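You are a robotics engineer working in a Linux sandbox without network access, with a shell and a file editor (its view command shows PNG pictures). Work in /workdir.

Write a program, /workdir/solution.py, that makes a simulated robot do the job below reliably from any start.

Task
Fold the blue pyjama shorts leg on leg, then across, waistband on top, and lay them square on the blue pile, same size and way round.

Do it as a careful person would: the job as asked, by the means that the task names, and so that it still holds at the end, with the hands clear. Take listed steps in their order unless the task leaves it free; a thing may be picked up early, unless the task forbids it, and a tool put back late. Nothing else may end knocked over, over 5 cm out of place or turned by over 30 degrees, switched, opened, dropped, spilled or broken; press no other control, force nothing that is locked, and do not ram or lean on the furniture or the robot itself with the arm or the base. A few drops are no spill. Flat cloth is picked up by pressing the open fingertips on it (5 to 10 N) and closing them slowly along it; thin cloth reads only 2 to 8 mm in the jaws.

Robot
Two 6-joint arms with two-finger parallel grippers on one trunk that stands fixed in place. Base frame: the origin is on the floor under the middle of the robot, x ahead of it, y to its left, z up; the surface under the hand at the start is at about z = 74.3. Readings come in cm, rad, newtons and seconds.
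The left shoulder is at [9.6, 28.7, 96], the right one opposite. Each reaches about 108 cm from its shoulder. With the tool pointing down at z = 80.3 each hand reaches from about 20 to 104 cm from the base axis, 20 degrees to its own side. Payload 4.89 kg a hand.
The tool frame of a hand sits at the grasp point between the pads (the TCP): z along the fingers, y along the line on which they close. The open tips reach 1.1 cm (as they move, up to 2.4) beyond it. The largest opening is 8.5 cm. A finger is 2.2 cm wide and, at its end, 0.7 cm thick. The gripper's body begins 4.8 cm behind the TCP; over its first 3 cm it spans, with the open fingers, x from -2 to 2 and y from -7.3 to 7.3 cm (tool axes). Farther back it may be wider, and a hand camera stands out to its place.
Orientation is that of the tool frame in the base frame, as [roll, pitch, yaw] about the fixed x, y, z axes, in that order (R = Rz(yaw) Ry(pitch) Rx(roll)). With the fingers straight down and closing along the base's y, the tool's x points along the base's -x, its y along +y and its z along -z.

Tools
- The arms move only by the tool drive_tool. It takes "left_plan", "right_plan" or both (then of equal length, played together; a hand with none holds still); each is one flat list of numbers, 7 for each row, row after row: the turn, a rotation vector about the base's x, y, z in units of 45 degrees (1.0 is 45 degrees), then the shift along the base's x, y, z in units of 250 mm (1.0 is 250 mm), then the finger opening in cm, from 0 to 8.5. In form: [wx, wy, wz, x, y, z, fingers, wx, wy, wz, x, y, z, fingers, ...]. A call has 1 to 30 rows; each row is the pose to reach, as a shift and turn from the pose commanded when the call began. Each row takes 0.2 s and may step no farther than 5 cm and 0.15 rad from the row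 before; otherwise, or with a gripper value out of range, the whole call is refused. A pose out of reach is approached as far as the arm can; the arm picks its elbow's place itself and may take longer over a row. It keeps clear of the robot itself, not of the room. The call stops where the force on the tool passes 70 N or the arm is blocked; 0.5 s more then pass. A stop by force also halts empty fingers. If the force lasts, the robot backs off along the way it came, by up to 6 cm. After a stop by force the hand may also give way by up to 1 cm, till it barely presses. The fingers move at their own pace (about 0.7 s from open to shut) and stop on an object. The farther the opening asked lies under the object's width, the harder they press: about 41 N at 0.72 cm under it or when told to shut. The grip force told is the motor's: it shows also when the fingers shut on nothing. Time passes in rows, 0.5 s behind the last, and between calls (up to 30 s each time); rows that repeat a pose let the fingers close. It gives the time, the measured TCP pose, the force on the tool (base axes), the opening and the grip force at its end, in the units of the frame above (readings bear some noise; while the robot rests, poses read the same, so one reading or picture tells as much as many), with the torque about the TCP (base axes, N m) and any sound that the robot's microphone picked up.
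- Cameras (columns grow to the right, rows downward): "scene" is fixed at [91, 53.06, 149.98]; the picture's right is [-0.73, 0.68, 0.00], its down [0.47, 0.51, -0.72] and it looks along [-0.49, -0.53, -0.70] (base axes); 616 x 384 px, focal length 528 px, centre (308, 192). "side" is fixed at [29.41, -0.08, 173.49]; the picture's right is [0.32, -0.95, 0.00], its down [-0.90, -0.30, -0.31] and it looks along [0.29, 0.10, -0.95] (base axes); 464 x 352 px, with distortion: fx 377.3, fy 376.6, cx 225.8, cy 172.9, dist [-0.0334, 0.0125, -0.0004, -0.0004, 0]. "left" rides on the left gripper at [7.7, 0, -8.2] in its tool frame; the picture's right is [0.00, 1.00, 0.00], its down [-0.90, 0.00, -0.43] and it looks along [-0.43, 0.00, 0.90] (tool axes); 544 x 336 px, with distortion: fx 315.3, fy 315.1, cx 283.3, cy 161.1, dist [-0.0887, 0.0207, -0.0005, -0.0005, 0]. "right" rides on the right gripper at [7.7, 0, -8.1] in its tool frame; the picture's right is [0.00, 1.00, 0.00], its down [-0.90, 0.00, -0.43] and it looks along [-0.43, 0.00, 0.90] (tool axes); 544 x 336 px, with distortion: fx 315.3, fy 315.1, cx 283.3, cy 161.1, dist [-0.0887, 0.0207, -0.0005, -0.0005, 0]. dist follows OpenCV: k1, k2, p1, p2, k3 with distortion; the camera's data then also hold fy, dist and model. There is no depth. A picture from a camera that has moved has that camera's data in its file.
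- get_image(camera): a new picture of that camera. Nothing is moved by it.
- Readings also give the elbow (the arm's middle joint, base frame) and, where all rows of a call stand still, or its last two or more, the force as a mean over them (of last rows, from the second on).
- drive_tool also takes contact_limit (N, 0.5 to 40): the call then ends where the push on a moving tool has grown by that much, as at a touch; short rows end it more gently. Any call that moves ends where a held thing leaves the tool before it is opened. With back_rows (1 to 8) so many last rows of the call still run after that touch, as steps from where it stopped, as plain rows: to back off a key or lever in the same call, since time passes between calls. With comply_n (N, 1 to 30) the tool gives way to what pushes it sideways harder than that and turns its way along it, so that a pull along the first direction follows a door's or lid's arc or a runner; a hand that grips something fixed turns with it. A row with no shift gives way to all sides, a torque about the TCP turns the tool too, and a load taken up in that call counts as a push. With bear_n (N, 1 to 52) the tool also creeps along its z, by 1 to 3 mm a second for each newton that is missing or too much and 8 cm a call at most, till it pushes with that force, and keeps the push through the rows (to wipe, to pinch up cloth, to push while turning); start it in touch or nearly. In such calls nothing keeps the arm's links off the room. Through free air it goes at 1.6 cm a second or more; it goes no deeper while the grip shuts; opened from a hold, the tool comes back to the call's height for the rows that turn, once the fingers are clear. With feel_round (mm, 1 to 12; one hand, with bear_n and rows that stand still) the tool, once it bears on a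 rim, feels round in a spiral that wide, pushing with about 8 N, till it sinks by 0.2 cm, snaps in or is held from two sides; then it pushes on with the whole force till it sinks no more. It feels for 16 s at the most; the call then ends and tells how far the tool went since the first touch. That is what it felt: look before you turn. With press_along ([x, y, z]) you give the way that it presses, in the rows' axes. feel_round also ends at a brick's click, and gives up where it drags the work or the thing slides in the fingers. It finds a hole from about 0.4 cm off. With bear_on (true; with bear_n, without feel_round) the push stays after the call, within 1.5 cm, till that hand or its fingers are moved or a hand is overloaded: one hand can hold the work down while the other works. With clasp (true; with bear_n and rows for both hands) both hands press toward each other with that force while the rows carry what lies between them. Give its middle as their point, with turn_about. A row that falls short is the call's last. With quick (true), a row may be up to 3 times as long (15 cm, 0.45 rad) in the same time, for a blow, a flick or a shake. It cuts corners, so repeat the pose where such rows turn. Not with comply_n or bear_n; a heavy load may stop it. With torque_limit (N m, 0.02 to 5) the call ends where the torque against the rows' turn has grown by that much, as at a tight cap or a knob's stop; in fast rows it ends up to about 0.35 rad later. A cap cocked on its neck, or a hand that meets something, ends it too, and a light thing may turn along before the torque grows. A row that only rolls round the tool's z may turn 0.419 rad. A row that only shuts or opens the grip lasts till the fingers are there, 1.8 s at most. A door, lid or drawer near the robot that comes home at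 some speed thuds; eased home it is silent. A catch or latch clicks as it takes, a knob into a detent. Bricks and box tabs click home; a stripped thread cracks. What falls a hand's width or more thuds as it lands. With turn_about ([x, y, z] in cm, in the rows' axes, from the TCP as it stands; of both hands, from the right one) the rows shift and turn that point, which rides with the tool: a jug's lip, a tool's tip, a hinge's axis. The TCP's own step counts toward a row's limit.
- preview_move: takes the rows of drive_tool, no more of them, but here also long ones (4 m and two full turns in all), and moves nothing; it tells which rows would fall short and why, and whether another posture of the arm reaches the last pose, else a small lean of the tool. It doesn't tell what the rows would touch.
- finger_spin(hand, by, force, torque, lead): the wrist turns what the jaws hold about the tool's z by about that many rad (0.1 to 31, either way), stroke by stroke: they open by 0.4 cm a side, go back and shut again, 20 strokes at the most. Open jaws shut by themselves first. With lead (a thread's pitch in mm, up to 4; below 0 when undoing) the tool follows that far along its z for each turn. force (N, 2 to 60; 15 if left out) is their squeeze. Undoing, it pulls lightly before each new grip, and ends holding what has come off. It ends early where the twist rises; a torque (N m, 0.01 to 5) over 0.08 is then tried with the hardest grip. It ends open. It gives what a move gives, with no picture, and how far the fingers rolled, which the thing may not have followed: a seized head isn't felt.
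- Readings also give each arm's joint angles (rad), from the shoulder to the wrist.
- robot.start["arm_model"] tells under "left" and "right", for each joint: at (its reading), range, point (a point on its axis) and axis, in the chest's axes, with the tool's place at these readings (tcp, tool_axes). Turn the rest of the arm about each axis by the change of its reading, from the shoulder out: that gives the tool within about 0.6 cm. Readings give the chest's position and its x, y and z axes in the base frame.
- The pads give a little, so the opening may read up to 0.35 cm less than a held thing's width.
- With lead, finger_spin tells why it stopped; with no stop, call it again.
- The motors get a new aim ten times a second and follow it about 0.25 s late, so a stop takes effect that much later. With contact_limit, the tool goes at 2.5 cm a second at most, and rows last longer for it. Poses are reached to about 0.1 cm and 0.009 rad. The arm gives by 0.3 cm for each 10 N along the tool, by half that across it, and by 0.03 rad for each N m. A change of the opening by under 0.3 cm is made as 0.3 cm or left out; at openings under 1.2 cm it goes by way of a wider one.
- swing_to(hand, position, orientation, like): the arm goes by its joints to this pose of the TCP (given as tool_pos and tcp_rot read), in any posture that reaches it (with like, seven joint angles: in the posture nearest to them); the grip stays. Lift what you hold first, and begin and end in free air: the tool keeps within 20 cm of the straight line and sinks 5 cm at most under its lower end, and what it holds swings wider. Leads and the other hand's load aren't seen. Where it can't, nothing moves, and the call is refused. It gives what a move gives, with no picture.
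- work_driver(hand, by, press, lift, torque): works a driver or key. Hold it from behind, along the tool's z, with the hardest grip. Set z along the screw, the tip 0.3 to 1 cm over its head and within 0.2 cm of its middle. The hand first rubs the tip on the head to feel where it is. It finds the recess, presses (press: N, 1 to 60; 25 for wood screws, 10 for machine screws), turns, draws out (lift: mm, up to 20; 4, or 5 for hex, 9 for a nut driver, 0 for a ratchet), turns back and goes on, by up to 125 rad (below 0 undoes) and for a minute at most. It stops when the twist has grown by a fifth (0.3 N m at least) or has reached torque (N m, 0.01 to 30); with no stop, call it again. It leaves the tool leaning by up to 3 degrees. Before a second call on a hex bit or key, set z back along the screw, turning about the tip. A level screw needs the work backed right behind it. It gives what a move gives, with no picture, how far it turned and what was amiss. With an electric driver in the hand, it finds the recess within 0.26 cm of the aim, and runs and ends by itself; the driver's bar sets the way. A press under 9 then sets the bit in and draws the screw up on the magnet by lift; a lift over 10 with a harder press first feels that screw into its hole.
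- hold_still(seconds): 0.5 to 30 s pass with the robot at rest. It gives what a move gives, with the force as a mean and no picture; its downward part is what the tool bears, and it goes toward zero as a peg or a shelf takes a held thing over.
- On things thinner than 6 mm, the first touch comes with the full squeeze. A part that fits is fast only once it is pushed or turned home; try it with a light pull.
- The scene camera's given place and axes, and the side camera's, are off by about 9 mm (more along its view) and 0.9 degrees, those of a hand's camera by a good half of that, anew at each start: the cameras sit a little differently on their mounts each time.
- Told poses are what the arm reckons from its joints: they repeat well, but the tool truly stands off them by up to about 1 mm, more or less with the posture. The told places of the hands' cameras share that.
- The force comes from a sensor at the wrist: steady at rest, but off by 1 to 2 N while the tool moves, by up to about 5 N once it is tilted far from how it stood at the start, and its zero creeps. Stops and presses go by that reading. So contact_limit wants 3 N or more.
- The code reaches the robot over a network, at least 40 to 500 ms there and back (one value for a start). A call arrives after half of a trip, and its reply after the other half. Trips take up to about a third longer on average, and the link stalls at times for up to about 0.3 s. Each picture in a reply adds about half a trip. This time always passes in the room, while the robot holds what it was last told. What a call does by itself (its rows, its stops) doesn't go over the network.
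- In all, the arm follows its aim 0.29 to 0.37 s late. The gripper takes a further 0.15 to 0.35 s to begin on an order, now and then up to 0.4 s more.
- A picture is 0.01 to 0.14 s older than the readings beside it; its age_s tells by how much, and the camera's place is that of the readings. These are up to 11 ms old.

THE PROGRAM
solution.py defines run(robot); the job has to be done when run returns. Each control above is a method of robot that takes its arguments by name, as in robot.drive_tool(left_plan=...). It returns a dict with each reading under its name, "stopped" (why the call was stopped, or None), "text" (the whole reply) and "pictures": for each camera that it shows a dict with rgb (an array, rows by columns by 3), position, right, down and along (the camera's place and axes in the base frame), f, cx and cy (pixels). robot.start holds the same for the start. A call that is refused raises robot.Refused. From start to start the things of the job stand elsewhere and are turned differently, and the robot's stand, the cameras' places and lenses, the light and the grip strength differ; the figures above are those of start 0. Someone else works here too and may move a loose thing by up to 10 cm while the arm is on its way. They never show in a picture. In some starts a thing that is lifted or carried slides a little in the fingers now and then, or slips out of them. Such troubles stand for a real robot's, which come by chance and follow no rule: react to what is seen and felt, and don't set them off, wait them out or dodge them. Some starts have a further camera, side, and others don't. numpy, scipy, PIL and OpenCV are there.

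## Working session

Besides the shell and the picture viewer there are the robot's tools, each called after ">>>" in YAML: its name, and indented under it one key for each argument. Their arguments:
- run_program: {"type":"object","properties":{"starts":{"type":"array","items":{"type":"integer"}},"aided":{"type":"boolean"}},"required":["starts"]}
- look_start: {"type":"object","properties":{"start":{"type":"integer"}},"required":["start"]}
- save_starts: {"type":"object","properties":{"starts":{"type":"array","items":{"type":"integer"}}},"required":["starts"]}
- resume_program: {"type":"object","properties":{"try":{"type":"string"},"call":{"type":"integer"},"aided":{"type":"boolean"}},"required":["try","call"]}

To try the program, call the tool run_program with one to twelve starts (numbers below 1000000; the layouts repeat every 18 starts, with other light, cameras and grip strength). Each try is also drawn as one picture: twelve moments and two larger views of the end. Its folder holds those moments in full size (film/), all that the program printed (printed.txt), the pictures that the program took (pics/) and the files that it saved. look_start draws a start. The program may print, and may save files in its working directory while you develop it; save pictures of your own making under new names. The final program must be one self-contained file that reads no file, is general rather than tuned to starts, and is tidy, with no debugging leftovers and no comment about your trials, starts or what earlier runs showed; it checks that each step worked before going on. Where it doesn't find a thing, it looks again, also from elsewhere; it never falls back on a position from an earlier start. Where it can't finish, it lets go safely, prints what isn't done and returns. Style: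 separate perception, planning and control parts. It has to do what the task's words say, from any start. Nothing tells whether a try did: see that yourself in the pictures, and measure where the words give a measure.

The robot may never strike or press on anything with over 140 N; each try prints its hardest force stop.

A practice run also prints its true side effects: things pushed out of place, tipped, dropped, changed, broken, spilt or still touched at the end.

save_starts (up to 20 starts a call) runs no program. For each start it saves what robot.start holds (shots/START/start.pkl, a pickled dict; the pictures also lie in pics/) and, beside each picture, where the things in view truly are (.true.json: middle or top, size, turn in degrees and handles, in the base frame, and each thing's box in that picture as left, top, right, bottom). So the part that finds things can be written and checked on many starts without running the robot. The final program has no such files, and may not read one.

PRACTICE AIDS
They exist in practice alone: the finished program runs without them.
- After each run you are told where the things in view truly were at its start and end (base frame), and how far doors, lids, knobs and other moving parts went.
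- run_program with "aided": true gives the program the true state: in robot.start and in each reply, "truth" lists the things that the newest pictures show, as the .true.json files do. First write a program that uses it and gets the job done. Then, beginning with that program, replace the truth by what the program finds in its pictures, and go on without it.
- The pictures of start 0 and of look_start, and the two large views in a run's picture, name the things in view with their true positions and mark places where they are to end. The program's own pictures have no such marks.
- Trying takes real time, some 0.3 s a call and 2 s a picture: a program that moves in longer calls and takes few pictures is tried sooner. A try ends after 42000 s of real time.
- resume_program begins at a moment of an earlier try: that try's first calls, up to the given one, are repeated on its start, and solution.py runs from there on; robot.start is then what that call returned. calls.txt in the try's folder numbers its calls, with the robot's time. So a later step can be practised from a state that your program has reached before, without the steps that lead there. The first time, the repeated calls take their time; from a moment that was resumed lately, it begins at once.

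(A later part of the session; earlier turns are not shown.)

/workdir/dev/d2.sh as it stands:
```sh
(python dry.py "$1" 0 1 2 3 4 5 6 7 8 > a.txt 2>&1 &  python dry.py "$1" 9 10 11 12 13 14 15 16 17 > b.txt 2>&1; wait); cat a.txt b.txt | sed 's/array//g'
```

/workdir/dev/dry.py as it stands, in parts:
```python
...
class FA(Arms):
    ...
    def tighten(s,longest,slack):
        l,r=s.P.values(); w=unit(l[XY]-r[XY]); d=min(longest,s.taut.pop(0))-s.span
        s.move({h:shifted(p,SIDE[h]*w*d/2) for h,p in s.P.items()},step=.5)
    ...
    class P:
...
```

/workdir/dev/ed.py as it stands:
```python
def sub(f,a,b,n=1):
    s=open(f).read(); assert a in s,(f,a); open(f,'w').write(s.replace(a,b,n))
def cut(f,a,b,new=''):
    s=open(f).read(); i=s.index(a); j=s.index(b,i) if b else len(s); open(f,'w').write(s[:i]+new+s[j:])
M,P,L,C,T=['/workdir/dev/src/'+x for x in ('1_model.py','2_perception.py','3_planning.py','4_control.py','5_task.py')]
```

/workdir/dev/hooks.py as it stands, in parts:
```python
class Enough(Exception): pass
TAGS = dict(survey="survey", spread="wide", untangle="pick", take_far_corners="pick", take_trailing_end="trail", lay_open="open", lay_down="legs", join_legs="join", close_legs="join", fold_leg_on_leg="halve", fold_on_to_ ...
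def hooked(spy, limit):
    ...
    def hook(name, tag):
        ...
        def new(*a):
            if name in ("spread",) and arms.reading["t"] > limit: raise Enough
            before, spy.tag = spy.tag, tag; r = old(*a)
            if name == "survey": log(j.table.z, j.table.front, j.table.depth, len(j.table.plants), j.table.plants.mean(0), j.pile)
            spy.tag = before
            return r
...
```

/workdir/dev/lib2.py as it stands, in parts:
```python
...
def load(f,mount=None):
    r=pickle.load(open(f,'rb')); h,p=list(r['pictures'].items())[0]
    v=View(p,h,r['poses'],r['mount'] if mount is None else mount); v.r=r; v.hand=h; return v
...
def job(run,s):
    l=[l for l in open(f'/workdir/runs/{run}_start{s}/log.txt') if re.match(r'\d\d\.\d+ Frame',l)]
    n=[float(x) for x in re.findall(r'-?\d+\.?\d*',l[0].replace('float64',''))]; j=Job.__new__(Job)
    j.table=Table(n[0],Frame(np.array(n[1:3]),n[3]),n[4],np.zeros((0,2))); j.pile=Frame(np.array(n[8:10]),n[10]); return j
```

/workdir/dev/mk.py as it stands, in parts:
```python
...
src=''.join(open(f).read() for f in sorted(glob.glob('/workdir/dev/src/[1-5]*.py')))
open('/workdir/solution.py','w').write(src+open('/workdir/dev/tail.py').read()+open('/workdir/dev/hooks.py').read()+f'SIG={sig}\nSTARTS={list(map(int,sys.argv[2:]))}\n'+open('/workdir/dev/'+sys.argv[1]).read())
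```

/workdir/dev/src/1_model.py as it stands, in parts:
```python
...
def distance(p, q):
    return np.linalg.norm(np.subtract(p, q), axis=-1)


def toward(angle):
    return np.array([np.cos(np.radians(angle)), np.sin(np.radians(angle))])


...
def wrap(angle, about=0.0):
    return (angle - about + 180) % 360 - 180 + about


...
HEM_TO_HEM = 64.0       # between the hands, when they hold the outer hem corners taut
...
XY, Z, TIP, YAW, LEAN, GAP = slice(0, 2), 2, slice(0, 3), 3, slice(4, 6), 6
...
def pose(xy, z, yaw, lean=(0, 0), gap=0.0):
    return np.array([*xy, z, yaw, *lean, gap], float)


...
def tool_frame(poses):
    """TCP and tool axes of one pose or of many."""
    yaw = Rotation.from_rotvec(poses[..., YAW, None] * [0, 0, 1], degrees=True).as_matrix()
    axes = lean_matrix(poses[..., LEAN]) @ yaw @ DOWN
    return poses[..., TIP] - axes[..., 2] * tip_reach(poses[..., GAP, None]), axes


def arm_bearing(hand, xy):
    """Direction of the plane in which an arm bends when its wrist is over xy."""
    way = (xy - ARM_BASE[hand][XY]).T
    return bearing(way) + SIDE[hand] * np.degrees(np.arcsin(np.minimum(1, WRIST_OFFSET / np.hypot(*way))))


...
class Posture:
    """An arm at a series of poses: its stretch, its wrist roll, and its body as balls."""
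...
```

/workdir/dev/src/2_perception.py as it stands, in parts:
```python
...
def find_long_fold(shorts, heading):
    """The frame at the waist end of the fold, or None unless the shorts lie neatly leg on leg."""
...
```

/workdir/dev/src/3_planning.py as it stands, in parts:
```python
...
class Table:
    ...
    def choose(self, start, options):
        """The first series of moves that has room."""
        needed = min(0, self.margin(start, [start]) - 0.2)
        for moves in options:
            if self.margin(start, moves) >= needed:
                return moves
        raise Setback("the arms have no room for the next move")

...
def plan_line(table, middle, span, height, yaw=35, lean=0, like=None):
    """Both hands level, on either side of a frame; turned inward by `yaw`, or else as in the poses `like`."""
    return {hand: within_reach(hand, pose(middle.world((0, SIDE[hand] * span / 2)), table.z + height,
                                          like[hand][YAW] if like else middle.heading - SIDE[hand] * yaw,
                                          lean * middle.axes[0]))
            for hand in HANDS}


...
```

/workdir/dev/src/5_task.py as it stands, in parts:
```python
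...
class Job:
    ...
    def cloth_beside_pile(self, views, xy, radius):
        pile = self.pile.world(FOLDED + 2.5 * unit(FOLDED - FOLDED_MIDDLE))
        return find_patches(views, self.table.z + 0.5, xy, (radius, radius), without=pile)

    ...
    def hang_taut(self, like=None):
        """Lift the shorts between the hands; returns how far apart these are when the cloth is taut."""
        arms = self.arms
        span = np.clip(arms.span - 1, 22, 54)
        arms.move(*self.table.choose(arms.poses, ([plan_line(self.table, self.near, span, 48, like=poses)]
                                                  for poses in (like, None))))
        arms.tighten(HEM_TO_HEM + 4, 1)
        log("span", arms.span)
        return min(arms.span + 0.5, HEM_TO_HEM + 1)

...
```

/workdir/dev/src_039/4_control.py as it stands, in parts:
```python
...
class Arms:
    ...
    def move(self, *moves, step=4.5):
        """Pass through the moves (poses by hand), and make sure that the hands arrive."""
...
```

```bash
cd /workdir/dev; python - <<'E'
from ed import *
sub('hooks.py','spread_by_hems="pick", spread_by_waistband="wide"','spread="wide"')
sub('hooks.py','("spread_by_waistband", "untangle")','("spread",)')
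E
cat hooks.py; cat t22.py; cat t23.py; cat hv.py; cat lib2.py
```

```text
class Enough(Exception): pass
TAGS = dict(survey="survey", spread="wide", untangle="pick", take_far_corners="pick", take_trailing_end="trail", lay_open="open", lay_down="legs", join_legs="join", close_legs="join", fold_leg_on_leg="halve", fold_on_to_pile="cross", inspect_pile="end")
def hooked(spy, limit):
    j = spy.job = Job(spy); arms = j.arms
    def hook(name, tag):
        old = getattr(j, name)
        def new(*a):
            if name in ("spread",) and arms.reading["t"] > limit: raise Enough
            before, spy.tag = spy.tag, tag; r = old(*a)
            if name == "survey": log(j.table.z, j.table.front, j.table.depth, len(j.table.plants), j.table.plants.mean(0), j.pile)
            spy.tag = before
            return r
        setattr(j, name, new)
    for name, tag in TAGS.items():
        if hasattr(j, name): hook(name, tag)
    return j
# cache all halved observations: views, patch, fold, truth offsets
from lib2 import *
import lib2; lib2.log=lambda *a:None
out=[]
for run in sys.argv[1].split(','):
  for d in sorted(glob.glob(f'/workdir/runs/{run}_*')):
    s=d.split('start')[1]; F=files(run,s,'left_halve'); G=[]
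    for f in F:
        n=int(os.path.basename(f)[1:4])
        if G and n-G[-1][-1][0]<=3: G[-1].append((n,f))
        else: G.append([(n,f)])
    H=[]; n=0
    for l in open(d+'/log.txt'):
        if m:=re.match(r'(\d+) t=',l): n=int(m.group(1))
        if l.startswith('# halving'): H.append((n,float(l.split()[3])))
    for g in G:
        j=job(run,s); V=[load(f) for _,f in g]; p=j.cloth_beside_pile(V,V[0].eye[:2],70)
        if not p: continue
        p=p[0]
        h=[h for n,h in H if n<g[0][0]][-1]+j.table.front.heading
        lf=find_long_fold(p,h)
        if not lf: continue
        T=[t for t in V[0].r.get('truth') or [] if 'own_corners' in t]
        c=np.array(T[0]['own_corners']) if T else None
        out.append(dict(name=f'{run}:{s}',files=[f for _,f in g],z=j.table.z,points=p.points,edge=p.edge,fold=(lf.origin,lf.heading),off=distance(c[0,:2],c[1,:2]) if T else np.nan,top=T[0]['top_z']-j.table.z if T else np.nan))
pickle.dump(out,open('halved.pkl','wb')); print(len(out))
from lib2 import *
def shadow(views, z, shorts, fold):
    places = fold.world(grid((-48, -32), (-7, 0), 0.25))
    inner = (cKDTree(shorts.points).query(places)[0] < 0.3) & (cKDTree(shorts.edge).query(places)[0] > 2.5)
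    view = max(views, key=lambda v: v.sample(v.clear, places, z)[inner].sum())
    light = np.log(view.sample(view.rgb[..., 2], places, z) + 0.02)
    light = cv2.GaussianBlur(light, (0, 0), 1.5)
    dark = cv2.morphologyEx(light, cv2.MORPH_BLACKHAT, disc(6)) * inner * (view.sample(view.clear, places, z) > .99)
    return dark, light
D=pickle.load(open('halved.pkl','rb')); R=[]
for d in D:
    V=[load(f) for f in d['files']]; dark,light=shadow(V,d['z']+.8,Patch(d['points'],d['edge'],True),Frame(*d['fold']))
    score=np.sort(dark.ravel())[-50]
    o=np.clip(140+(light-np.median(light[40:120,50:110]))*330,0,255).astype(np.uint8)[::-1,::-1]; o=cv2.cvtColor(cv2.resize(o,None,fx=1.2,fy=1.2),cv2.COLOR_GRAY2BGR)
    cv2.putText(o,f"{score:.3f} o{d['off']:.1f}",(4,30),0,0.5,(0,0,220),1); R.append((score,label(o,d['name'])))
R.sort(key=lambda r:-r[0]); sheet([o for _,o in R],12)
# hv.py run starts cols: halved shorts in the cross-fold frame, and the end in the pile's frame
from lib2 import *
log=lambda *a:None
import lib2; lib2.log=log
run,starts=sys.argv[1],sys.argv[2].split(','); cols=int(sys.argv[3])
if starts==['all']: starts=sorted((d.split('start')[1] for d in glob.glob(f'/workdir/runs/{run}_*')),key=lambda x:int(x.split('_')[0]))
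ims=[]; cell=0.125
def group(F):
    N=[int(os.path.basename(f)[1:4]) for f in F]; k=len(F)-1
    while k and N[k]-N[k-1]<=3: k-=1
    return F[k:]
def shade(V,P,z):
    num=0; den=1e-9
    for v in V:
        w=(v.sample(v.clear,P,z)>.99)[...,None]*(1e3 if v is V[0] else 1); num=num+w*v.sample(v.rgb,P,z)/np.median(v.rgb[v.cloth>0],0); den=den+w
    return np.ascontiguousarray(np.clip((1+(num/den-1)*1.8)*(.35,.45,.7)*255,0,255).astype(np.uint8)[::-1,::-1,::-1])
if __name__=='__main__':
  for s in starts:
    F=files(run,s,'left_halve')
    if not F: continue
    j=job(run,s); V=[load(f) for f in group(F)]; p=j.cloth_beside_pile(V,V[0].eye[:2],70)[0]
    h=[float(l.split()[3]) for l in open(f'/workdir/runs/{run}_start{s}/log.txt') if l.startswith('# halving')][-1]+j.table.front.heading
    lf=find_long_fold(p,h)
    if not lf: continue
    f=place_cross_fold(p,lf); hi=np.array((30,18)); P=f.world(grid((-25,-18),hi,cell))
    o=shade(V,P,j.table.z+.6); cv2.line(o,(0,240),(288,240),(0,0,255),1)
    ims.append(label(o,f'{s} sk{lf.heading-f.heading:.1f} w{np.ptp(f.local(p.edge)[:,1]):.1f} t{j.pile.heading-f.heading:.0f}'))
  sheet(ims,cols)
import sys,glob,pickle,time,os; sys.path.insert(0,'/workdir/dev')
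exec(''.join(open(f).read() for f in sorted(glob.glob('/workdir/dev/src/[1-5]*.py'))))
np.set_printoptions(precision=2,suppress=True,linewidth=200)
def load(f,mount=None):
    r=pickle.load(open(f,'rb')); h,p=list(r['pictures'].items())[0]
    v=View(p,h,r['poses'],r['mount'] if mount is None else mount); v.r=r; v.hand=h; return v
def files(run,s,pat): return sorted(glob.glob(f'/workdir/runs/{run}_start{s}/r*_{pat}.pkl'))
def top(v,places,z,mask=False):
    im=v.rgb*(0.5+0.5*v.clear[...,None]) if mask else v.rgb
    return np.ascontiguousarray(np.clip(v.sample(im,places,z)*255,0,255).astype(np.uint8)[::-1,::-1,::-1])
def sheet(ims,cols,f='/workdir/dev/m.jpg'):
    ims=list(ims)
    while len(ims)%cols: ims.append(ims[0]*0)
    cv2.imwrite(f,np.vstack([np.hstack(ims[i:i+cols]) for i in range(0,len(ims),cols)]),[1,92])
def label(im,t): cv2.putText(im,str(t),(4,14),0,0.5,(0,0,220),1); return im
import re,builtins
def job(run,s):
    l=[l for l in open(f'/workdir/runs/{run}_start{s}/log.txt') if re.match(r'\d\d\.\d+ Frame',l)]
    n=[float(x) for x in re.findall(r'-?\d+\.?\d*',l[0].replace('float64',''))]; j=Job.__new__(Job)
    j.table=Table(n[0],Frame(np.array(n[1:3]),n[3]),n[4],np.zeros((0,2))); j.pile=Frame(np.array(n[8:10]),n[10]); return j
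```

```bash
cd /workdir/dev; cat dry.py; ls ../runs | sed 's/_.*//' | sort | uniq -c | tail -12
```

```text
# kinematic dry run: fake robot + fake perception, on measured layouts.  dry.py 'seeds' [layouts]
from lib2 import *
import builtins,inspect,traceback,lib2; builtins.log=lambda *a: None
LAY=pickle.load(open('lay3.pkl','rb'))
N=sum([[n]*k for n,k in (('upper',9),('elbow',4),('fore',9),('w1',4),('w2',4),('tool',5),('knuck',4),('cam',2))],[])
def why(s,start,moves):
    rows=interpolate(start,[{**start,**moves[0]},*moves[1:]],6); l,r=[Posture(h,rows[h]) for h in HANDS]
    ap=distance(l.balls[:,:,None],r.balls[:,None])-l.radii[:,None]-r.radii; i,a,b=np.unravel_index(ap.argmin(),ap.shape)
    return f"m{s.margin(start,moves):.1f} apart {ap.min():.1f}@{i}/{len(ap)} {N[a]}-{N[b]} str {l.stretch.min():.0f}-{l.stretch.max():.1f} {r.stretch.min():.0f}-{r.stretch.max():.1f} roll {abs(l.roll).max():.0f} {abs(r.roll).max():.0f} low {min((x.balls[...,2]-x.radii).min() for x in (l,r))-s.z:.1f}"
old=Table.choose; OUT=[]; WHY=['']
def choose(s,start,options):
    seen=[]
    try:
        r=old(s,start,(seen.append(o) or o for o in options)); w=inspect.stack(0)[1].function
        if os.environ.get('V') and w in('plan_laying','plan_sliding'): OUT.append(f'{w[5:8]}{len(seen)-1}')
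        return r
    except Setback: WHY[0]=why(s,start,max(seen,key=lambda m:s.margin(start,m))) if seen else 'none'; raise
Table.choose=choose
class FA(Arms):
    def __init__(s): s.P={'left':pose((55,30),105,0,gap=8.5),'right':pose((55,-30),105,0,gap=8.5)}; s.holding=set(); s.t=0; s.robot=s; s.gap={h:8.5 for h in HANDS}; s.reading={'stopped':None}; s.slip=1e9; s.empty=None
    def drive_tool(s,**k):
        for h in k: s.P[h[:-5]][GAP]=0
        if os.environ.get('V') and inspect.stack(0)[3].function=='take_waistband': OUT.append([p[YAW:GAP].round().astype(int).tolist() for p in s.P.values()])
        return s.reading
    poses=property(lambda s:{h:p.copy() for h,p in s.P.items()})
    def _drive(s,rows,**k):
        n=len(next(iter(rows.values())))
        if s.t>s.slip and s.holding: s.slip=1e9; s.empty=rng.choice(sorted(s.holding)); n=rng.integers(1,n+1); rows={h:r[:n] for h,r in rows.items()}
        mv=[{h:r[i] for h,r in rows.items()} for i in range(n)]
        if s.T.margin(s.P,mv)<-1: OUT.append("\n    MARGIN "+'/'.join(f.function for f in inspect.stack(0)[1:4])+' '+why(s.T,s.P,mv))
        for h,r in rows.items():
            t,a=tool_frame(np.vstack([s.P[h],r])); assert distance(t[1:],t[:-1]).max()<5 and Rotation.from_matrix(a[1:]@a[:-1].transpose(0,2,1)).magnitude().max()<.15 and n<=30
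            s.P[h]=pose_of_tool(h,*tool_frame(r[-1]),r[-1,GAP]); s.gap[h]=r[-1,GAP]
        s.t+=len(r)*.2+.7
    def thickness(s,h): return 0 if h==s.empty else .6
    def look(s,h): s.t+=.4
    def push(s,h): return max(0,(s.floor-s.P[h][Z])/.03)
    def feel(s,m):
        for h in m: s.P[h][Z]=s.floor
    def tighten(s,longest,slack):
        l,r=s.P.values(); w=unit(l[XY]-r[XY]); d=min(longest,s.taut.pop(0))-s.span
        s.move({h:shifted(p,SIDE[h]*w*d/2) for h,p in s.P.items()},step=.5)
def setup(n,seed):
    keys=[k for k in LAY if k%18==n]; z,o,hd,depth,pl,pc,yaw=LAY[keys[seed%len(keys)]]; jit=seed>0
    j=Job.__new__(Job); j.arms=FA(); j.arms.floor=z+.3; d=jit*rng.uniform(-1,1,2); j.pile=Frame(pc+d,yaw); f=Frame(o+d,hd)
    j.table=Table(z,f,depth,pl+d); j.Q=[]; j.arms.T=j.table; j.near=place_workspace(j.table); j.seen_at=f.world((21,24)); j.layings=0
    class P:
        whole=True; middle=j.seen_at
        def corner(s,outward,*a): return Corner(j.near.world(j.Q.pop(0)),wrap(outward+180+jit*rng.normal()*20),90)
        sharp_corner=corner; corner_again=lambda s,c:c
    j.S=[]; j.cloth_beside_pile=lambda *a:[(j.S.pop(0) or P)() if j.S else P()]
    return j,f
lib2.find_pile=lambda *a:None; lib2.find_patches=lambda *a:[1]; lib2.lies_square=lambda *a:True
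def patch(fr,poly,mirror=True):
    poly=np.array(poly,float)
    if mirror: poly=np.vstack([poly,poly[::-1]*(1,-1)])
    G=grid((-60,-40),(5,40),.2); m=np.zeros(G.shape[:2],np.uint8); cv2.fillPoly(m,[np.int32((poly+(60,40))[:,::-1]/.2)],1)
    return Patch(fr.world(G[m>0]),fr.world(trace(poly)),True,np.zeros(m.sum()))
TENT=[(0,17.5),(-4,17.5),(-17,23),(-37,30),(-36,20),(-26,0)]
LEGS=lambda g:[(0,18),(-4,18),(-25,26),(-45,24),(-45,g),(-27,.6),(-27,0)]
oph=lib2.place_halving; END=[0]
def ph(*a): r=oph(*a); END[0]=r[0]; return r
lib2.place_halving=ph
opj=lib2.place_joint; JOINT=[0]
def pj(*a): JOINT[0]=opj(*a); return JOINT[0]
lib2.place_joint=pj
if __name__=='__main__':
  for n,seed in product(map(int,sys.argv[2:]) if sys.argv[2:] else range(18),eval(sys.argv[1])):
    rng=np.random.default_rng(100*seed+n); jit=seed>0; R=lambda *s:jit*rng.normal(size=len(s))*s
    j,f=setup(n,seed); a=j.arms; z=j.table.z; OUT.clear(); WHY[0]=''; builtins.log=lambda *x: OUT.append(x[1:]) if x[0] in('# ahead','# halving') else None
    if seed>=100: a.slip=rng.uniform(10,200)
    def rest():
        w=place_waistband(j.table).moved(*R(1,1,2)); g=6+R(1.3)[0]; a.taut+=[29.5+R(1)[0],38+R(1)[0]]
        return [lambda:patch(st.moved(*((-14,0,0)+R(1.5,1,3))),TENT),None,None,lambda:patch(w,LEGS(g)),lambda:patch(JOINT[0].moved(45),LEGS(1.5)),lambda:patch(END[0].moved(23,2),[(0,0),(0,-18.5),(-4,-18.5),(-21,-26),(-47,-28.5),(-45,0)],False)]
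    def once(): j.fold_on_to_pile(*j.fold_leg_on_leg(*j.close_legs(j.spread(j.find_shorts()))))
    try:
      try:
        st=place_laying(j.table,j.pile); OUT+=[f.local(st.origin).round(),round(st.heading-f.heading)]
        j.Q=[(16,-3)+R(3,5),(3,8)+R(2,6)]; a.taut=[42+R(4)[0],64]; j.S=[lambda:patch(f.moved(31,24),[(0,10),(-20,10)])]+[None]*4+rest()
        once(); a.floor=z+4; j.pat_flat(); a.floor=z+.3; j.inspect_pile(); OUT.append(round(a.t)); a.slip=1e9
        j.let_go(); j.check_pile(); a.floor=z+4; j.S=[lambda:patch(f.moved(31,24),[(0,2),(-2,2)]),lambda:patch(j.near.moved(35,-6),[(0,10),(-35,10)])]; op=j.check_pile
        def tl(): a.floor=z+.3; op()
        j.check_pile=tl; j.Q=[(14,6)+R(3,7),(3,8)+R(2,6),(14,0)+R(3,5)]; a.taut=[48,44,62,62]; w3=st.moved(-20)
        j.S+=[None]*7+[lambda:patch(w3,[(-30,30),(-24,20),(0,rng.choice([-1,1])*16),(-24,-20),(-30,-30),(-35,-20),(-35,20)],False),None,None]+rest(); once()
      except Setback as e:
        if 'no cloth' not in str(e): raise
        OUT.append(('slip',a.empty,traceback.extract_tb(e.__traceback__)[2].name)); j.let_go(); j.check_pile(); j.look_down('left',j.seen_at,55)
      print(n,seed,'ok',*OUT)
    except Setback as e:
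        print(n,seed,'FAIL',e,*OUT,[t.name for t in traceback.extract_tb(e.__traceback__)][2:6],WHY[0])
     12 030
      1 031
     12 032
     12 033
     12 034
      1 035
     12 036
     12 038
     12 039
      1 040
      1 041
      1 042
```

```bash
cd /workdir/dev; cat > t25.py <<'E'
from lib2 import *
import lib2
D=pickle.load(open('halved.pkl','rb')); R=[]
for d in D:
    run,s=d['name'].split(':'); j=job(run,s); V=[load(f) for f in d['files']]
    p=j.cloth_beside_pile(V,V[0].eye[:2],60)[0]; o=[]; lib2.log=lambda *a:o.append(a[1:])
    lf=find_long_fold(p,d['fold'][1]); R.append((o[-1][-1] if len(o)>1 else 9,d['name'],bool(lf),[float(x) for y in o for x in y],round(d['off'],1)))
for r in sorted(R): print(*r[1:])
E
python t25.py
```

```text
039:1030 True [1194.0, 47.1, -0.8, 18.8, 28.5, 0.03] 3.8
032:16 True [1166.0, 46.9, 0.1, 17.8, 28.2, 0.04] 5.7
038:1042 True [1197.0, 47.7, -0.8, 18.5, 29.9, 0.04] 10.8
039:1038 True [1127.0, 45.3, -0.0, 18.8, 27.9, 0.04] 1.7
032:12 True [1186.0, 45.0, -0.2, 19.1, 29.0, 0.05] 5.1
036:1025 True [1184.0, 44.7, -0.2, 19.2, 29.3, 0.05] 2.6
039:1027 True [1139.0, 44.9, -0.3, 18.2, 28.8, 0.05] 4.8
039:1042 True [1150.0, 45.9, 0.0, 19.1, 28.5, 0.05] 1.8
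032:5 True [1210.0, 45.9, -0.5, 19.4, 28.9, 0.06] 2.9
033:11 True [1125.0, 44.2, -0.1, 19.3, 27.4, 0.06] 1.0
033:7 True [1133.0, 45.4, -0.3, 18.8, 28.2, 0.06] 0.9
038:1031 True [1162.0, 45.6, -0.2, 18.8, 28.4, 0.06] 0.6
039:1032 True [1199.0, 45.6, -0.5, 19.6, 29.4, 0.06] 3.9
039:1040 True [1191.0, 45.6, -0.6, 19.4, 29.1, 0.06] 5.3
032:8 True [1174.0, 46.5, -0.8, 18.8, 28.7, 0.07] 3.7
036:1017 True [1153.0, 46.6, -0.3, 18.3, 28.2, 0.07] 1.3
036:1022 True [1170.0, 44.3, -0.1, 18.9, 28.9, 0.07] 4.8
038:1042 False [1117.0, 45.7, -0.0, 18.2, 27.2, 0.07] 0.9
039:1034 True [1179.0, 45.0, 0.1, 19.3, 28.4, 0.07] 0.2
039:1039 True [1169.0, 46.3, -0.5, 19.1, 29.2, 0.07] 2.0
039:1043 True [1132.0, 45.6, -0.3, 19.0, 27.9, 0.07] 0.7
034:1013 True [1180.0, 45.7, -0.2, 18.6, 29.4, 0.08] nan
038:1039 True [1159.0, 46.2, -0.4, 18.4, 28.0, 0.08] 1.8
032:9 True [1137.0, 44.6, 0.0, 18.5, 28.4, 0.09] 2.2
039:1029 True [1164.0, 44.6, -0.3, 18.9, 29.0, 0.09] 1.3
036:1019 True [1163.0, 45.0, 0.4, 19.3, 28.2, 0.1] 1.8
039:1026 True [1162.0, 47.2, -0.1, 18.7, 28.5, 0.1] 3.6
032:1 True [1171.0, 46.5, -0.4, 18.6, 28.5, 0.11] 1.2
033:16 True [1137.0, 44.4, 0.4, 18.5, 28.2, 0.11] 3.3
038:1043 True [1130.0, 46.3, -0.2, 18.1, 27.5, 0.11] 1.1
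033:15 False [1098.0, 45.7, -0.5, 18.1, 26.8, 0.12] 2.5
034:1009 True [1184.0, 46.3, -0.4, 19.0, 28.2, 0.12] nan
034:1016 False [1110.0, 43.6, 0.5, 18.9, 27.1, 0.12] nan
036:1015 True [1154.0, 46.2, -0.0, 18.4, 27.8, 0.12] 1.2
038:1034 True [1227.0, 47.1, -1.1, 19.4, 28.8, 0.12] 4.0
032:17 True [1160.0, 44.8, 0.0, 18.6, 28.5, 0.13] 2.8
033:4 True [1177.0, 44.1, -0.2, 19.4, 28.5, 0.13] 3.7
036:1016 True [1130.0, 45.5, -0.2, 18.8, 27.7, 0.13] 1.7
036:1020 False [1150.0, 45.9, -0.1, 19.4, 27.2, 0.13] 2.5
033:6 True [1136.0, 44.0, 0.0, 18.5, 28.9, 0.14] 1.4
034:1018 True [1194.0, 46.6, -1.0, 18.6, 29.3, 0.14] nan
034:1020 True [1121.0, 45.7, -0.3, 20.4, 27.5, 0.14] nan
038:1040 True [1168.0, 46.5, -0.6, 19.0, 29.1, 0.14] 2.8
034:1014 True [1130.0, 43.3, 0.6, 20.2, 27.3, 0.16] nan
036:6 True [1197.0, 47.1, -0.9, 18.6, 28.5, 0.16] 3.6
036:1012 True [1139.0, 43.2, 0.3, 19.4, 27.8, 0.17] 3.3
033:2 True [1161.0, 44.9, 0.3, 19.7, 29.0, 0.18] 4.3
036:1014 True [1121.0, 44.0, 0.1, 19.3, 27.9, 0.18] 2.0
034:1010 False [1139.0, 46.5, -0.9, 19.4, 28.1, 0.19] nan
034:1017 False [1105.0, 45.3, -0.2, 18.3, 27.5, 0.19] nan
038:1032 False [1232.0, 45.5, -0.2, 19.9, 29.4, 0.19] 4.5
034:1011 False [1202.0, 45.4, -0.9, 18.5, 28.7, 0.21] nan
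036:1021 False [1166.0, 46.3, -0.7, 18.6, 28.4, 0.21] 7.1
038:1027 False [1129.0, 45.9, -0.2, 18.6, 27.6, 0.23] 3.5
039:1031 False [1144.0, 44.9, -0.2, 18.6, 28.2, 0.26] 8.8
034:1008 False [1132.0, 45.6, 0.4, 18.9, 28.3, 0.31] nan
```

```bash
cd /workdir/dev; python hv.py 039 1026,1030,1031,1038,1042,1027 6; (bash d2.sh '[1,2]' > d.txt 2>&1; cat d.txt)
```

```text
0 1 ok [58. 23.] -14 ('left', 3, 40) (([ 4. , -3.1]),) 224 ('left', 3, 40) (([ 4. , -3.1]),)
0 2 ok [56. 23.] -14 ('left', -1, 60) (([ 4. , -3.1]),) 221 ('left', 6, 40) (([ 4. , -3.1]),)
1 1 ok [58. 24.] -14 ('left', 2, 20) (([ 4. , -3.1]),) 223 ('left', 1, 40) (([ 4. , -3.1]),)
1 2 ok [59. 26.] -10 ('left', 2, 40) (([ 4. , -3.1]),) 223 ('left', -1, 40) (([ 4. , -3.1]),)
2 1 ok [61. 28.] -6 ('left', 5, 0) (([ 4. , -3.1]),) 219 
    MARGIN move/tighten/hang_taut m-1.5 apart 36.1@16/17 elbow-elbow str 54-54.5 58-59.7 roll 175 68 low 16.4 
    MARGIN move/lay_down/spread m-1.3 apart 36.3@0/21 elbow-elbow str 54-70.6 58-70.1 roll 175 77 low 16.4 
    MARGIN move/release/lay_down m-1.6 apart 33.3@0/6 upper-tool str 22-24.4 22-22.7 roll 176 69 low 8.8 ('left', 0, 0) (([ 4. , -3.1]),)
2 2 ok [63. 26.] -10 ('left', -1, 0) (([ 4. , -3.1]),) 220 ('left', -1, 0) (([ 4. , -3.1]),)
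3 1 ok [60. 32.] -2 ('left', 2, 0) (([ 4. , -3.1]),) 222 ('left', 6, 0) (([ 4. , -3.1]),)
3 2 ok [60. 32.] -2 ('left', 0, 0) (([ 4. , -3.1]),) 221 ('left', 3, 0) (([ 4. , -3.1]),)
4 1 FAIL the arms have no room for the next move [52. 29.] -2 ('left', 29, 0) (([ 4. , -3.1]),) 226 ('left', 32, 0) ['fold_on_to_pile', 'plan_cross_grasps', 'plan_grasps', 'choose'] none
4 2 ok [53. 29.] -2 ('left', 30, 0) (([ 4. , -3.1]),) 229 ('left', 32, 0) (([ 4. , -3.1]),)
5 1 ok [59. 27.] -10 ('left', 12, 20) (([ 4. , -3.1]),) 222 ('left', 12, 20) (([ 4. , -3.1]),)
5 2 ok [60. 32.] -2 ('left', 13, 20) (([ 4. , -3.1]),) 225 ('left', 18, 20) (([ 4. , -3.1]),)
6 1 ok [60. 32.] -2 ('left', -2, 20) (([-1. , -1.8]),) 226 ('left', 0, 20) (([-1. , -1.8]),)
6 2 ok [60. 31.] -2 ('left', 3, 20) (([-0. , -2.4]),) 225 ('left', 2, 40) (([-0. , -2.4]),)
7 1 ok [60. 27.] -6 ('left', -1, 40) (([ 4. , -3.1]),) 222 ('left', 0, 40) (([ 4. , -3.1]),)
7 2 ok [60. 27.] -6 ('left', 5, 20) (([ 4. , -3.1]),) 219 ('left', 3, 40) (([ 4. , -3.1]),)
8 1 ok [60. 32.] -2 ('left', 5, 0) (([ 4. , -3.1]),) 222 ('left', 0, 0) (([ 4. , -3.1]),)
8 2 ok [60. 32.] -2 ('left', -1, 0) (([ 4. , -3.1]),) 227 ('left', 7, 0) (([ 4. , -3.1]),)
9 1 ok [56. 25.] -14 ('left', 0, 0) (([ 4. , -3.1]),) 220 ('left', 2, 0) (([ 4. , -3.1]),)
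9 2 ok [56. 25.] -14 ('left', -1, 20) (([ 4. , -3.1]),) 226 ('left', 0, 0) (([ 4. , -3.1]),)
10 1 ok [62. 25.] -10 ('left', -3, 40) (([ 4. , -3.1]),) 223 ('left', 2, 20) (([ 4. , -3.1]),)
10 2 ok [63. 25.] -10 ('left', 2, 20) (([ 4. , -3.1]),) 222 ('left', -1, 20) (([ 4. , -3.1]),)
11 1 ok [56. 25.] -14 ('left', 9, 20) (([ 4. , -3.1]),) 219 ('left', 10, 20) (([ 4. , -3.1]),)
11 2 ok [55. 25.] -14 ('left', 10, 0) (([ 4. , -3.1]),) 225 ('left', 11, 0) (([ 4. , -3.1]),)
12 1 ok [52. 32.] 2 ('left', 5, 40) (([ 4. , -3.1]),) 218 ('left', 15, 0) (([ 4. , -3.1]),)
12 2 ok [57. 27.] -10 ('left', 3, 40) (([ 4. , -3.1]),) 224 ('left', 17, 0) (([ 4. , -3.1]),)
13 1 ok [66. 30.] -2 ('left', 2, 0) (([ 4. , -3.1]),) 218 ('left', 2, 20) (([ 4. , -3.1]),)
13 2 ok [64. 31.] -2 ('left', -1, 20) (([ 4. , -3.1]),) 224 ('left', 1, 20) (([ 4. , -3.1]),)
Traceback (most recent call last):
  File "/workdir/dev/dry.py", line 84, in <module>
    j.S+=[None]*7+[lambda:patch(w3,[(-30,30),(-24,20),(0,rng.choice([-1,1])*16),(-24,-20),(-30,-30),(-35,-20),(-35,20)],False),None,None]+rest(); once()
                                                                                                                                                  ~~~~^^
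  File "/workdir/dev/dry.py", line 75, in once
    def once(): j.fold_on_to_pile(*j.fold_leg_on_leg(*j.close_legs(j.spread(j.find_shorts()))))
                                                                   ~~~~~~~~^^^^^^^^^^^^^^^^^
  File "<string>", line 1252, in spread
  File "<string>", line 1338, in lay_down
  File "<string>", line 958, in move
  File "/workdir/dev/dry.py", line 32, in _drive
    t,a=tool_frame(np.vstack([s.P[h],r])); assert distance(t[1:],t[:-1]).max()<5 and Rotation.from_matrix(a[1:]@a[:-1].transpose(0,2,1)).magnitude().max()<.15 and n<=30
                                                  ^^^^^^^^^^^^^^^^^^^^^^^^^^^^^^^^^^^^^^^^^^^^^^^^^^^^^^^^^^^^^^^^^^^^^^^^^^^^^^^^^^^^^^^^^^^^^^^^^^^^^^^^^^^^^^^^^^^^^^
AssertionError
```

View /workdir/dev/m.jpg

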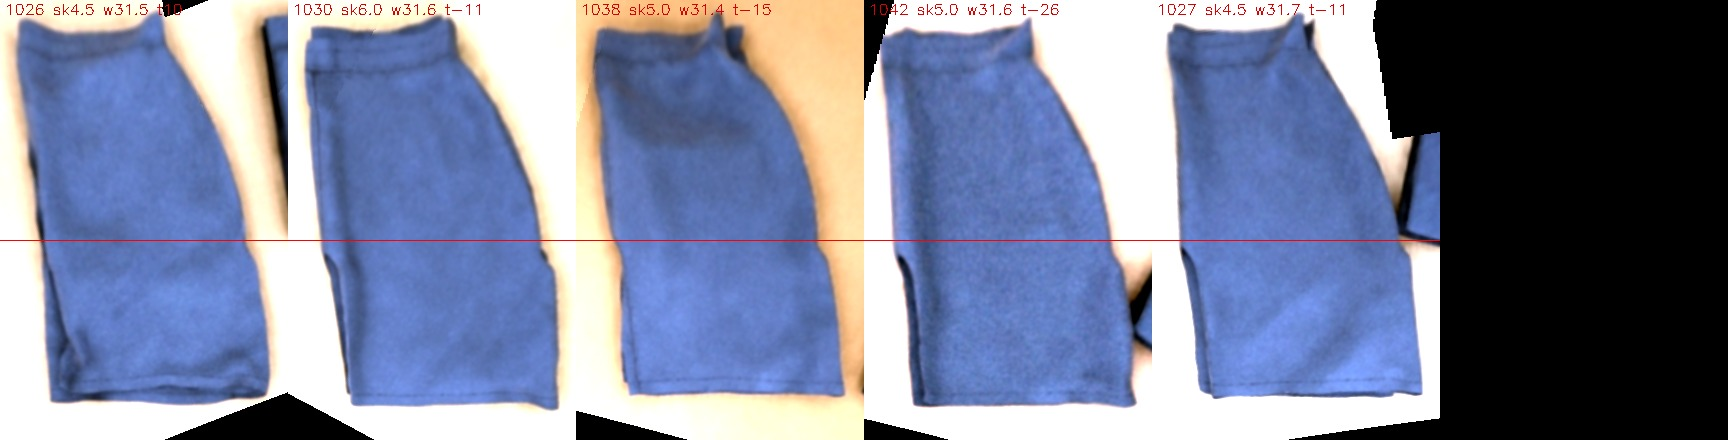

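```bash
cd /workdir/dev; cat > t26.py <<'E'
import sys
src=open('dry.py').read()
src=src.replace("t,a=tool_frame(np.vstack([s.P[h],r])); assert","t,a=tool_frame(np.vstack([s.P[h],r]))\n            if not (distance(t[1:],t[:-1]).max()<5 and Rotation.from_matrix(a[1:]@a[:-1].transpose(0,2,1)).magnitude().max()<.15 and n<=30): print(h,np.vstack([s.P[h],r]).round(1),n,OUT)\n            assert")
exec(src)
E
python t26.py '[1]' 14 2>&1 | head -50
cat > t27.py <<'E'
import sys
src=open('dry.py').read()
src=src.replace("if __name__=='__main__':","""ogo=lib2.grasp_options
def go_(w,m):
    if inspect.stack(0)[2].function=='plan_cross_grasps':
        for h,p in w.items():
            for fl in (0,180):
              for lean in (-50,-30,0,30,50):
                y=wrap(p[YAW]+fl,arm_bearing(h,p[XY])); A=Posture(h,pose(p[XY],p[Z],y,lean*toward(y),8.5)); print(h,p[:3],round(y),lean,A.stretch,A.roll)
    return ogo(w,m)
lib2.grasp_options=go_
if 1:""")
exec(src)
E
python t27.py '[1]' 4 | tail -22
```

```text
left [[  83.4   39.6  121.2 -145.2   25.    -1.5    0. ]
 [  82.9   39.6  120.7  -73.2   24.7   -1.5    0. ]
 [  82.    39.7  119.8   -1.2   24.3   -1.5    0. ]
 [  80.6   39.8  118.4   70.8   23.6   -1.5    0. ]
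 [  78.8   39.9  116.5  142.8   22.7   -1.5    0. ]
 [  76.4   40.   114.1  214.8   21.6   -1.5    0. ]
 [  74.1   40.2  111.8  214.8   20.5   -1.5    0. ]
 [  71.8   40.3  109.4  214.8   19.4   -1.6    0. ]
 [  69.5   40.5  107.   214.8   18.3   -1.6    0. ]
 [  67.1   40.6  104.7  214.8   17.2   -1.6    0. ]
 [  64.8   40.7  102.3  214.8   16.1   -1.6    0. ]
 [  62.5   40.9  100.   214.8   15.    -1.6    0. ]
 [  60.2   41.    97.6  214.8   13.8   -1.6    0. ]
 [  57.9   41.2   95.2  214.8   12.7   -1.6    0. ]
 [  55.5   41.3   92.9  214.8   11.6   -1.6    0. ]
 [  53.2   41.5   90.5  214.8   10.5   -1.6    0. ]
 [  50.9   41.6   88.2  214.8    9.4   -1.6    0. ]
 [  48.6   41.7   85.8  214.8    8.3   -1.6    0. ]
 [  46.2   41.9   83.4  214.8    7.2   -1.6    0. ]
 [  44.4   42.    81.5  214.8    6.3   -1.6    0. ]
 [  43.    42.1   80.1  214.8    5.6   -1.6    0. ]
 [  42.1   42.1   79.2  214.8    5.2   -1.6    0. ]
 [  41.6   42.2   78.7  214.8    5.    -1.6    0. ]] 22 [array([59., 27.]), -10, ('left', -1, 0), (array([ 4. , -3.1]),), 224, '\n    MARGIN move/tighten/hang_taut m-2.4 apart 32.8@16/17 elbow-elbow str 54-53.9 59-60.3 roll 180 69 low 15.8', '\n    MARGIN move/lay_down/spread m-2.3 apart 33.0@0/22 elbow-elbow str 54-72.9 59-74.1 roll 180 76 low 15.8', '\n    MARGIN move/lay_down/spread m-1.8 apart 35.7@66/67 upper-tool str 22-71.7 23-72.8 roll 177 75 low 7.5']
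Traceback (most recent call last):
  File "/workdir/dev/t26.py", line 4, in <module>
    exec(src)
    ~~~~^^^^^
  File "<string>", line 86, in <module>
  File "<string>", line 77, in once
  File "<string>", line 1252, in spread
  File "<string>", line 1338, in lay_down
  File "<string>", line 958, in move
  File "<string>", line 34, in _drive
AssertionError
right [85.86  8.24 74.51] -67 50 [88.61] [108.52]
left [78.64 27.03 74.51] -64 -50 [78.42] [38.2]
left [78.64 27.03 74.51] -64 -30 [72.07] [50.42]
left [78.64 27.03 74.51] -64 0 [63.06] [62.39]
left [78.64 27.03 74.51] -64 30 [55.95] [69.47]
left [78.64 27.03 74.51] -64 50 [53.52] [71.45]
left [78.64 27.03 74.51] 116 -50 [53.52] [-108.55]
left [78.64 27.03 74.51] 116 -30 [55.95] [-110.53]
left [78.64 27.03 74.51] 116 0 [63.06] [-117.61]
left [78.64 27.03 74.51] 116 30 [72.07] [-129.58]
left [78.64 27.03 74.51] 116 50 [78.42] [-141.8]
right [88.2   7.74 74.51] 116 -50 [88.9] [-77.29]
right [88.2   7.74 74.51] 116 -30 [87.04] [-85.]
right [88.2   7.74 74.51] 116 0 [85.22] [-93.21]
right [88.2   7.74 74.51] 116 30 [84.98] [-102.4]
right [88.2   7.74 74.51] 116 50 [85.93] [-112.24]
right [88.2   7.74 74.51] -64 -50 [85.93] [67.76]
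right [88.2   7.74 74.51] -64 -30 [84.98] [77.6]
right [88.2   7.74 74.51] -64 0 [85.22] [86.79]
right [88.2   7.74 74.51] -64 30 [87.04] [95.]
right [88.2   7.74 74.51] -64 50 [88.9] [102.71]
4 1 FAIL the arms have no room for the next move [52. 29.] -2 ('left', 29, 0) (array([ 4. , -3.1]),) 226 ('left', 32, 0) ['fold_on_to_pile', 'plan_cross_grasps', 'plan_grasps', 'choose'] none
```

```bash
cd /workdir/dev; python - <<'E'
from ed import *
sub(T,'''        span = np.clip(arms.span - 1, 22, 54)
        arms.move(*self.table.choose(arms.poses, ([plan_line(self.table, self.near, span, 48, like=poses)]
                                                  for poses in (like, None))))
        arms.tighten(HEM_TO_HEM + 4, 1)
''','''        spans = np.clip(arms.span - 1, 22, 54), HEM_TO_HEM
        options = ([plan_line(self.table, self.near, span, 48, like=poses) for span in spans] for poses in (like, None))
        arms.move(self.table.choose(arms.poses, options)[0])
        arms.tighten(HEM_TO_HEM + 4, 1)
''')
E
grep -n -E "^[0-9][0-9]\.[0-9]+ Frame|# |cross:|halve:" ../runs/039_start1030/log.txt | cut -c1-260 | tail -48
```

```text
20:74.16198882721835 Frame(origin=array([53.35, -9.91]), heading=np.float64(-2.0)) 71.67853568943377 279 [116.08  65.7 ] Frame(origin=array([ 90.67, -11.66]), heading=np.float64(15.03068878302785))
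74:# pick 1656 W
93:# legs 1887 -44 6.0
94:# legs 1887 -44 6.0
95:# tips 3.5 8.6 [ 5. 29.]
107:# legs 1908 -45 4.2
108:# tips 1.6 6.0 [ 4. 29.]
109:# halving left 32 0
110:126 t=217 halve:do/new/fold_leg_on_leg/move n=12 | l [98.82 19.35 87.79] F[-0.3  0.8 -1. ] w8.5 g0.0 | r [62.74 19.09 87.53] F[-0.1  0.5 -1.1] w8.5 g0.0 
111:127 t=219 halve:do/new/fold_leg_on_leg/take_line/pinch/press/move n=4 | l [98.95 19.42 77.8 ] F[-0.8  1.  -0.9] w8.5 g0.1 | r [62.62 19.13 77.38] F[-0.1  0.2 -0.5] w8.5 g0.0 
112:128 t=221 halve:do/new/fold_leg_on_leg/take_line/pinch/press/move n=3 | l [98.87 19.37 75.78] F[ 0.3  0.7 -0.4] w8.5 g0.4 | r [62.66 19.08 75.4 ] F[ 0.1  0.6 -0.3] w8.5 g0.0 
113:129 t=222 halve:do/new/fold_leg_on_leg/take_line/pinch/press/move n=1 | l [98.88 19.35 75.62] F[-0.2  0.6  2. ] w8.5 g0.9 | r [62.69 19.09 75.25] F[-0.3  0.5  2.6] w8.5 g1.5 
114:130 t=222 halve:do/new/fold_leg_on_leg/take_line/pinch/press/move n=1 | l [98.89 19.34 75.6 ] F[-0.6  1.   5.1] w8.5 g0.9 | r [62.69 19.11 75.21] F[-1.3 -0.5  6.9] w8.57 g2.6 
115:131 t=223 halve:do/new/fold_leg_on_leg/take_line/pinch/press/move n=1 | l [98.9  19.33 75.58] F[-1.8  1.4  8.8] w8.57 g1.5 
116:132 t=225 halve:do/new/fold_leg_on_leg/take_line/pinch n=6 | l [98.42 19.41 76.82] F[0.3 0.3 4.9] w2.52 g0.5 | r [62.74 19.09 76.56] F[0.1 0.2 4.5] w1.89 g0.1 
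117:133 t=231 halve:do/new/fold_leg_on_leg/take_line/pinch n=1 | l [98.43 19.45 76.86] F[-1.3  1.1  6.3] w0.45 g96.6 | r [62.74 19.05 76.56] F[ 0.1 -0.3  3.9] w0.35 g36.3 
118:134 t=235 halve:do/new/fold_leg_on_leg/move n=18 | l [101.18  21.85 110.56] F[-0.8  1.6 -3.2] w0.45 g97.3 | r [ 76.65  -2.08 103.23] F[ 0.   1.2 -1.9] w0.35 g35.6 
119:135 t=237 halve:do/new/fold_leg_on_leg/tighten/feel n=8 | l [102.24  22.68 110.52] F[-2.4  1.  -3.3] w0.45 g97.3 | r [ 75.63  -3.03 103.42] F[ 1.1  1.3 -1.5] w0.35 g36.2 STOP stopped in row 5 (right hand): the force on the tool changed by as muc
120:136 t=238 halve:do/new/fold_leg_on_leg/tighten/move n=1 | l [101.8   22.34 110.6 ] F[-1.   2.1 -2.9] w0.45 g96.6 | r [ 75.96  -2.63 103.32] F[ 0.7  0.9 -1.7] w0.35 g35.7 
122:137 t=241 halve:do/new/fold_leg_on_leg/move n=11 | l [105.92  10.2  100.51] F[-1.   2.6 -3. ] w0.45 g96.7 | r [ 87.99 -22.35 104.49] F[ 0.   1.3 -2.4] w0.35 g35.7 
123:138 t=246 halve:do/new/fold_leg_on_leg/move n=22 | l [95.1  37.56 77.47] F[-0.8  0.6 -1.2] w0.45 g96.9 | r [62.7  18.44 77.44] F[ 0.4 -0.1 -0.7] w0.35 g36.2 
124:139 t=248 halve:do/new/fold_leg_on_leg/release/move n=1 | l [95.1  37.54 77.47] F[-0.9  0.9 -1.2] w3.01 g0.0 | r [62.7  18.44 77.43] F[ 0.3  0.2 -0.5] w3.04 g0.0 
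125:140 t=250 halve:do/new/fold_leg_on_leg/release/move n=8 | l [93.57 39.11 86.73] F[-0.3  0.7 -0.9] w3.01 g0.0 | r [61.36 19.55 86.69] F[-0.2  0.9 -0.8] w3.04 g0.1 
126:141 t=254 halve:do/new/fold_leg_on_leg/check_pile/look_down/travel/move n=14 | l [ 67.34  47.64 102.2 ] F[ 0.  -0.2 -0.2] w8.5 g0.0 | r [ 76.17 -29.62 115.44] F[-0.3  0.4 -1.1] w8.5 g0.1 
128:# pile 0.4
129:143 t=256 halve:do/new/fold_leg_on_leg/see/look_down/travel/move n=9 | l [ 68.63  15.27 119.49] F[-0.5 -0.3  0. ] w8.5 g0.1 | r [ 72.72 -30.59 102.23] F[ 0.2  0.7 -0.9] w8.5 g0.2 
130:145 t=258 halve:do/new/fold_leg_on_leg/see/look_down/travel/move n=3 | l [ 80.54  15.94 119.45] F[-0.4  1.  -0.5] w8.5 g0.0 | r [ 72.61 -30.63 102.28] F[ 0.1  0.4 -1. ] w8.5 g0.0 
131:# halved 1194 47.0
132:# -0.8 18.9 28.5
133:147 t=262 cross:do/new/fold_on_to_pile/move n=15 | l [76.65 26.73 87.69] F[-0.2  0.4 -0.1] w8.5 g0.1 | r [86.6   6.38 88.08] F[-0.7  0.9 -1.4] w8.5 g0.0 
134:148 t=263 cross:do/new/fold_on_to_pile/take_line/pinch/press/move n=4 | l [76.77 26.77 77.6 ] F[-0.2  0.   0.1] w8.5 g0.1 | r [86.61  6.3  78.14] F[-0.2  1.2 -1.3] w8.5 g0.1 
135:149 t=265 cross:do/new/fold_on_to_pile/take_line/pinch/press/move n=3 | l [76.81 26.76 75.67] F[-0.1 -0.6  1.3] w8.5 g0.3 | r [86.61  6.38 76.02] F[-1.   0.9 -1.1] w8.5 g0.2 
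136:150 t=266 cross:do/new/fold_on_to_pile/take_line/pinch/press/move n=1 | l [76.85 26.74 75.5 ] F[-1.1  0.   6.6] w8.57 g1.9 | r [86.61  6.36 75.7 ] F[0.  1.6 2.1] w8.5 g0.8 
137:151 t=266 cross:do/new/fold_on_to_pile/take_line/pinch/press/move n=1 | l [76.84 26.76 75.47] F[-0.4 -0.4  9.9] w8.57 g2.8 | r [86.55  6.35 75.61] F[-1.3  1.5  6.6] w8.57 g2.3 
138:152 t=268 cross:do/new/fold_on_to_pile/take_line/pinch/press/move n=1 | r [86.51  6.36 75.57] F[-2.2  1.6 10.4] w8.57 g3.7 
139:153 t=269 cross:do/new/fold_on_to_pile/take_line/pinch/press/move n=1 | l [76.85 26.76 75.45] F[-1.1 -0.4 12.8] w8.57 g2.8 
140:154 t=272 cross:do/new/fold_on_to_pile/take_line/pinch n=6 | l [76.87 26.75 76.86] F[ 1.8 -0.1  8.3] w1.68 g6.0 | r [86.72  5.81 76.81] F[-1.5  2.   4.9] w1.57 g2.6 
141:155 t=277 cross:do/new/fold_on_to_pile/take_line/pinch n=1 | l [76.83 26.7  76.88] F[ 0.4 -1.3 10.3] w0.66 g79.1 | r [86.75  5.79 76.83] F[0.4 2.5 4.4] w0.73 g18.3 
142:156 t=284 cross:do/new/fold_on_to_pile/move n=29 | l [ 93.41 -13.96 104.82] F[ 1.1 -0.6 -4.2] w0.59 g73.3 | r [ 99.81 -36.03 105.58] F[-1.3  4.7 -1.6] w0.63 g11.1 
143:# ahead [ 3.9 -3.7]
144:157 t=289 cross:do/new/fold_on_to_pile/move n=20 | l [ 67.23 -21.22  80.85] F[ 1.1  0.8 -1.4] w0.59 g73.3 | r [ 72.95 -43.16  80.72] F[0.8 4.2 2.5] w0.63 g13.4 
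145:158 t=291 cross:do/new/fold_on_to_pile/release/move n=1 | l [ 67.23 -21.22  80.83] F[-0.3  2.  -1.3] w2.52 g0.1 | r [ 72.95 -43.16  80.67] F[ 0.1  1.1 -0.6] w2.45 g0.1 
146:159 t=293 cross:do/new/fold_on_to_pile/release/move n=7 | l [ 65.29 -21.43  90.22] F[-1.2  0.9 -1. ] w2.52 g0.1 | r [ 70.71 -43.35  90.07] F[ 0.1  0.3 -1.5] w2.45 g0.1 
172:# beyond [ 2.3  1.4  0.6 -0.2]
173:# DONE 6.3
```

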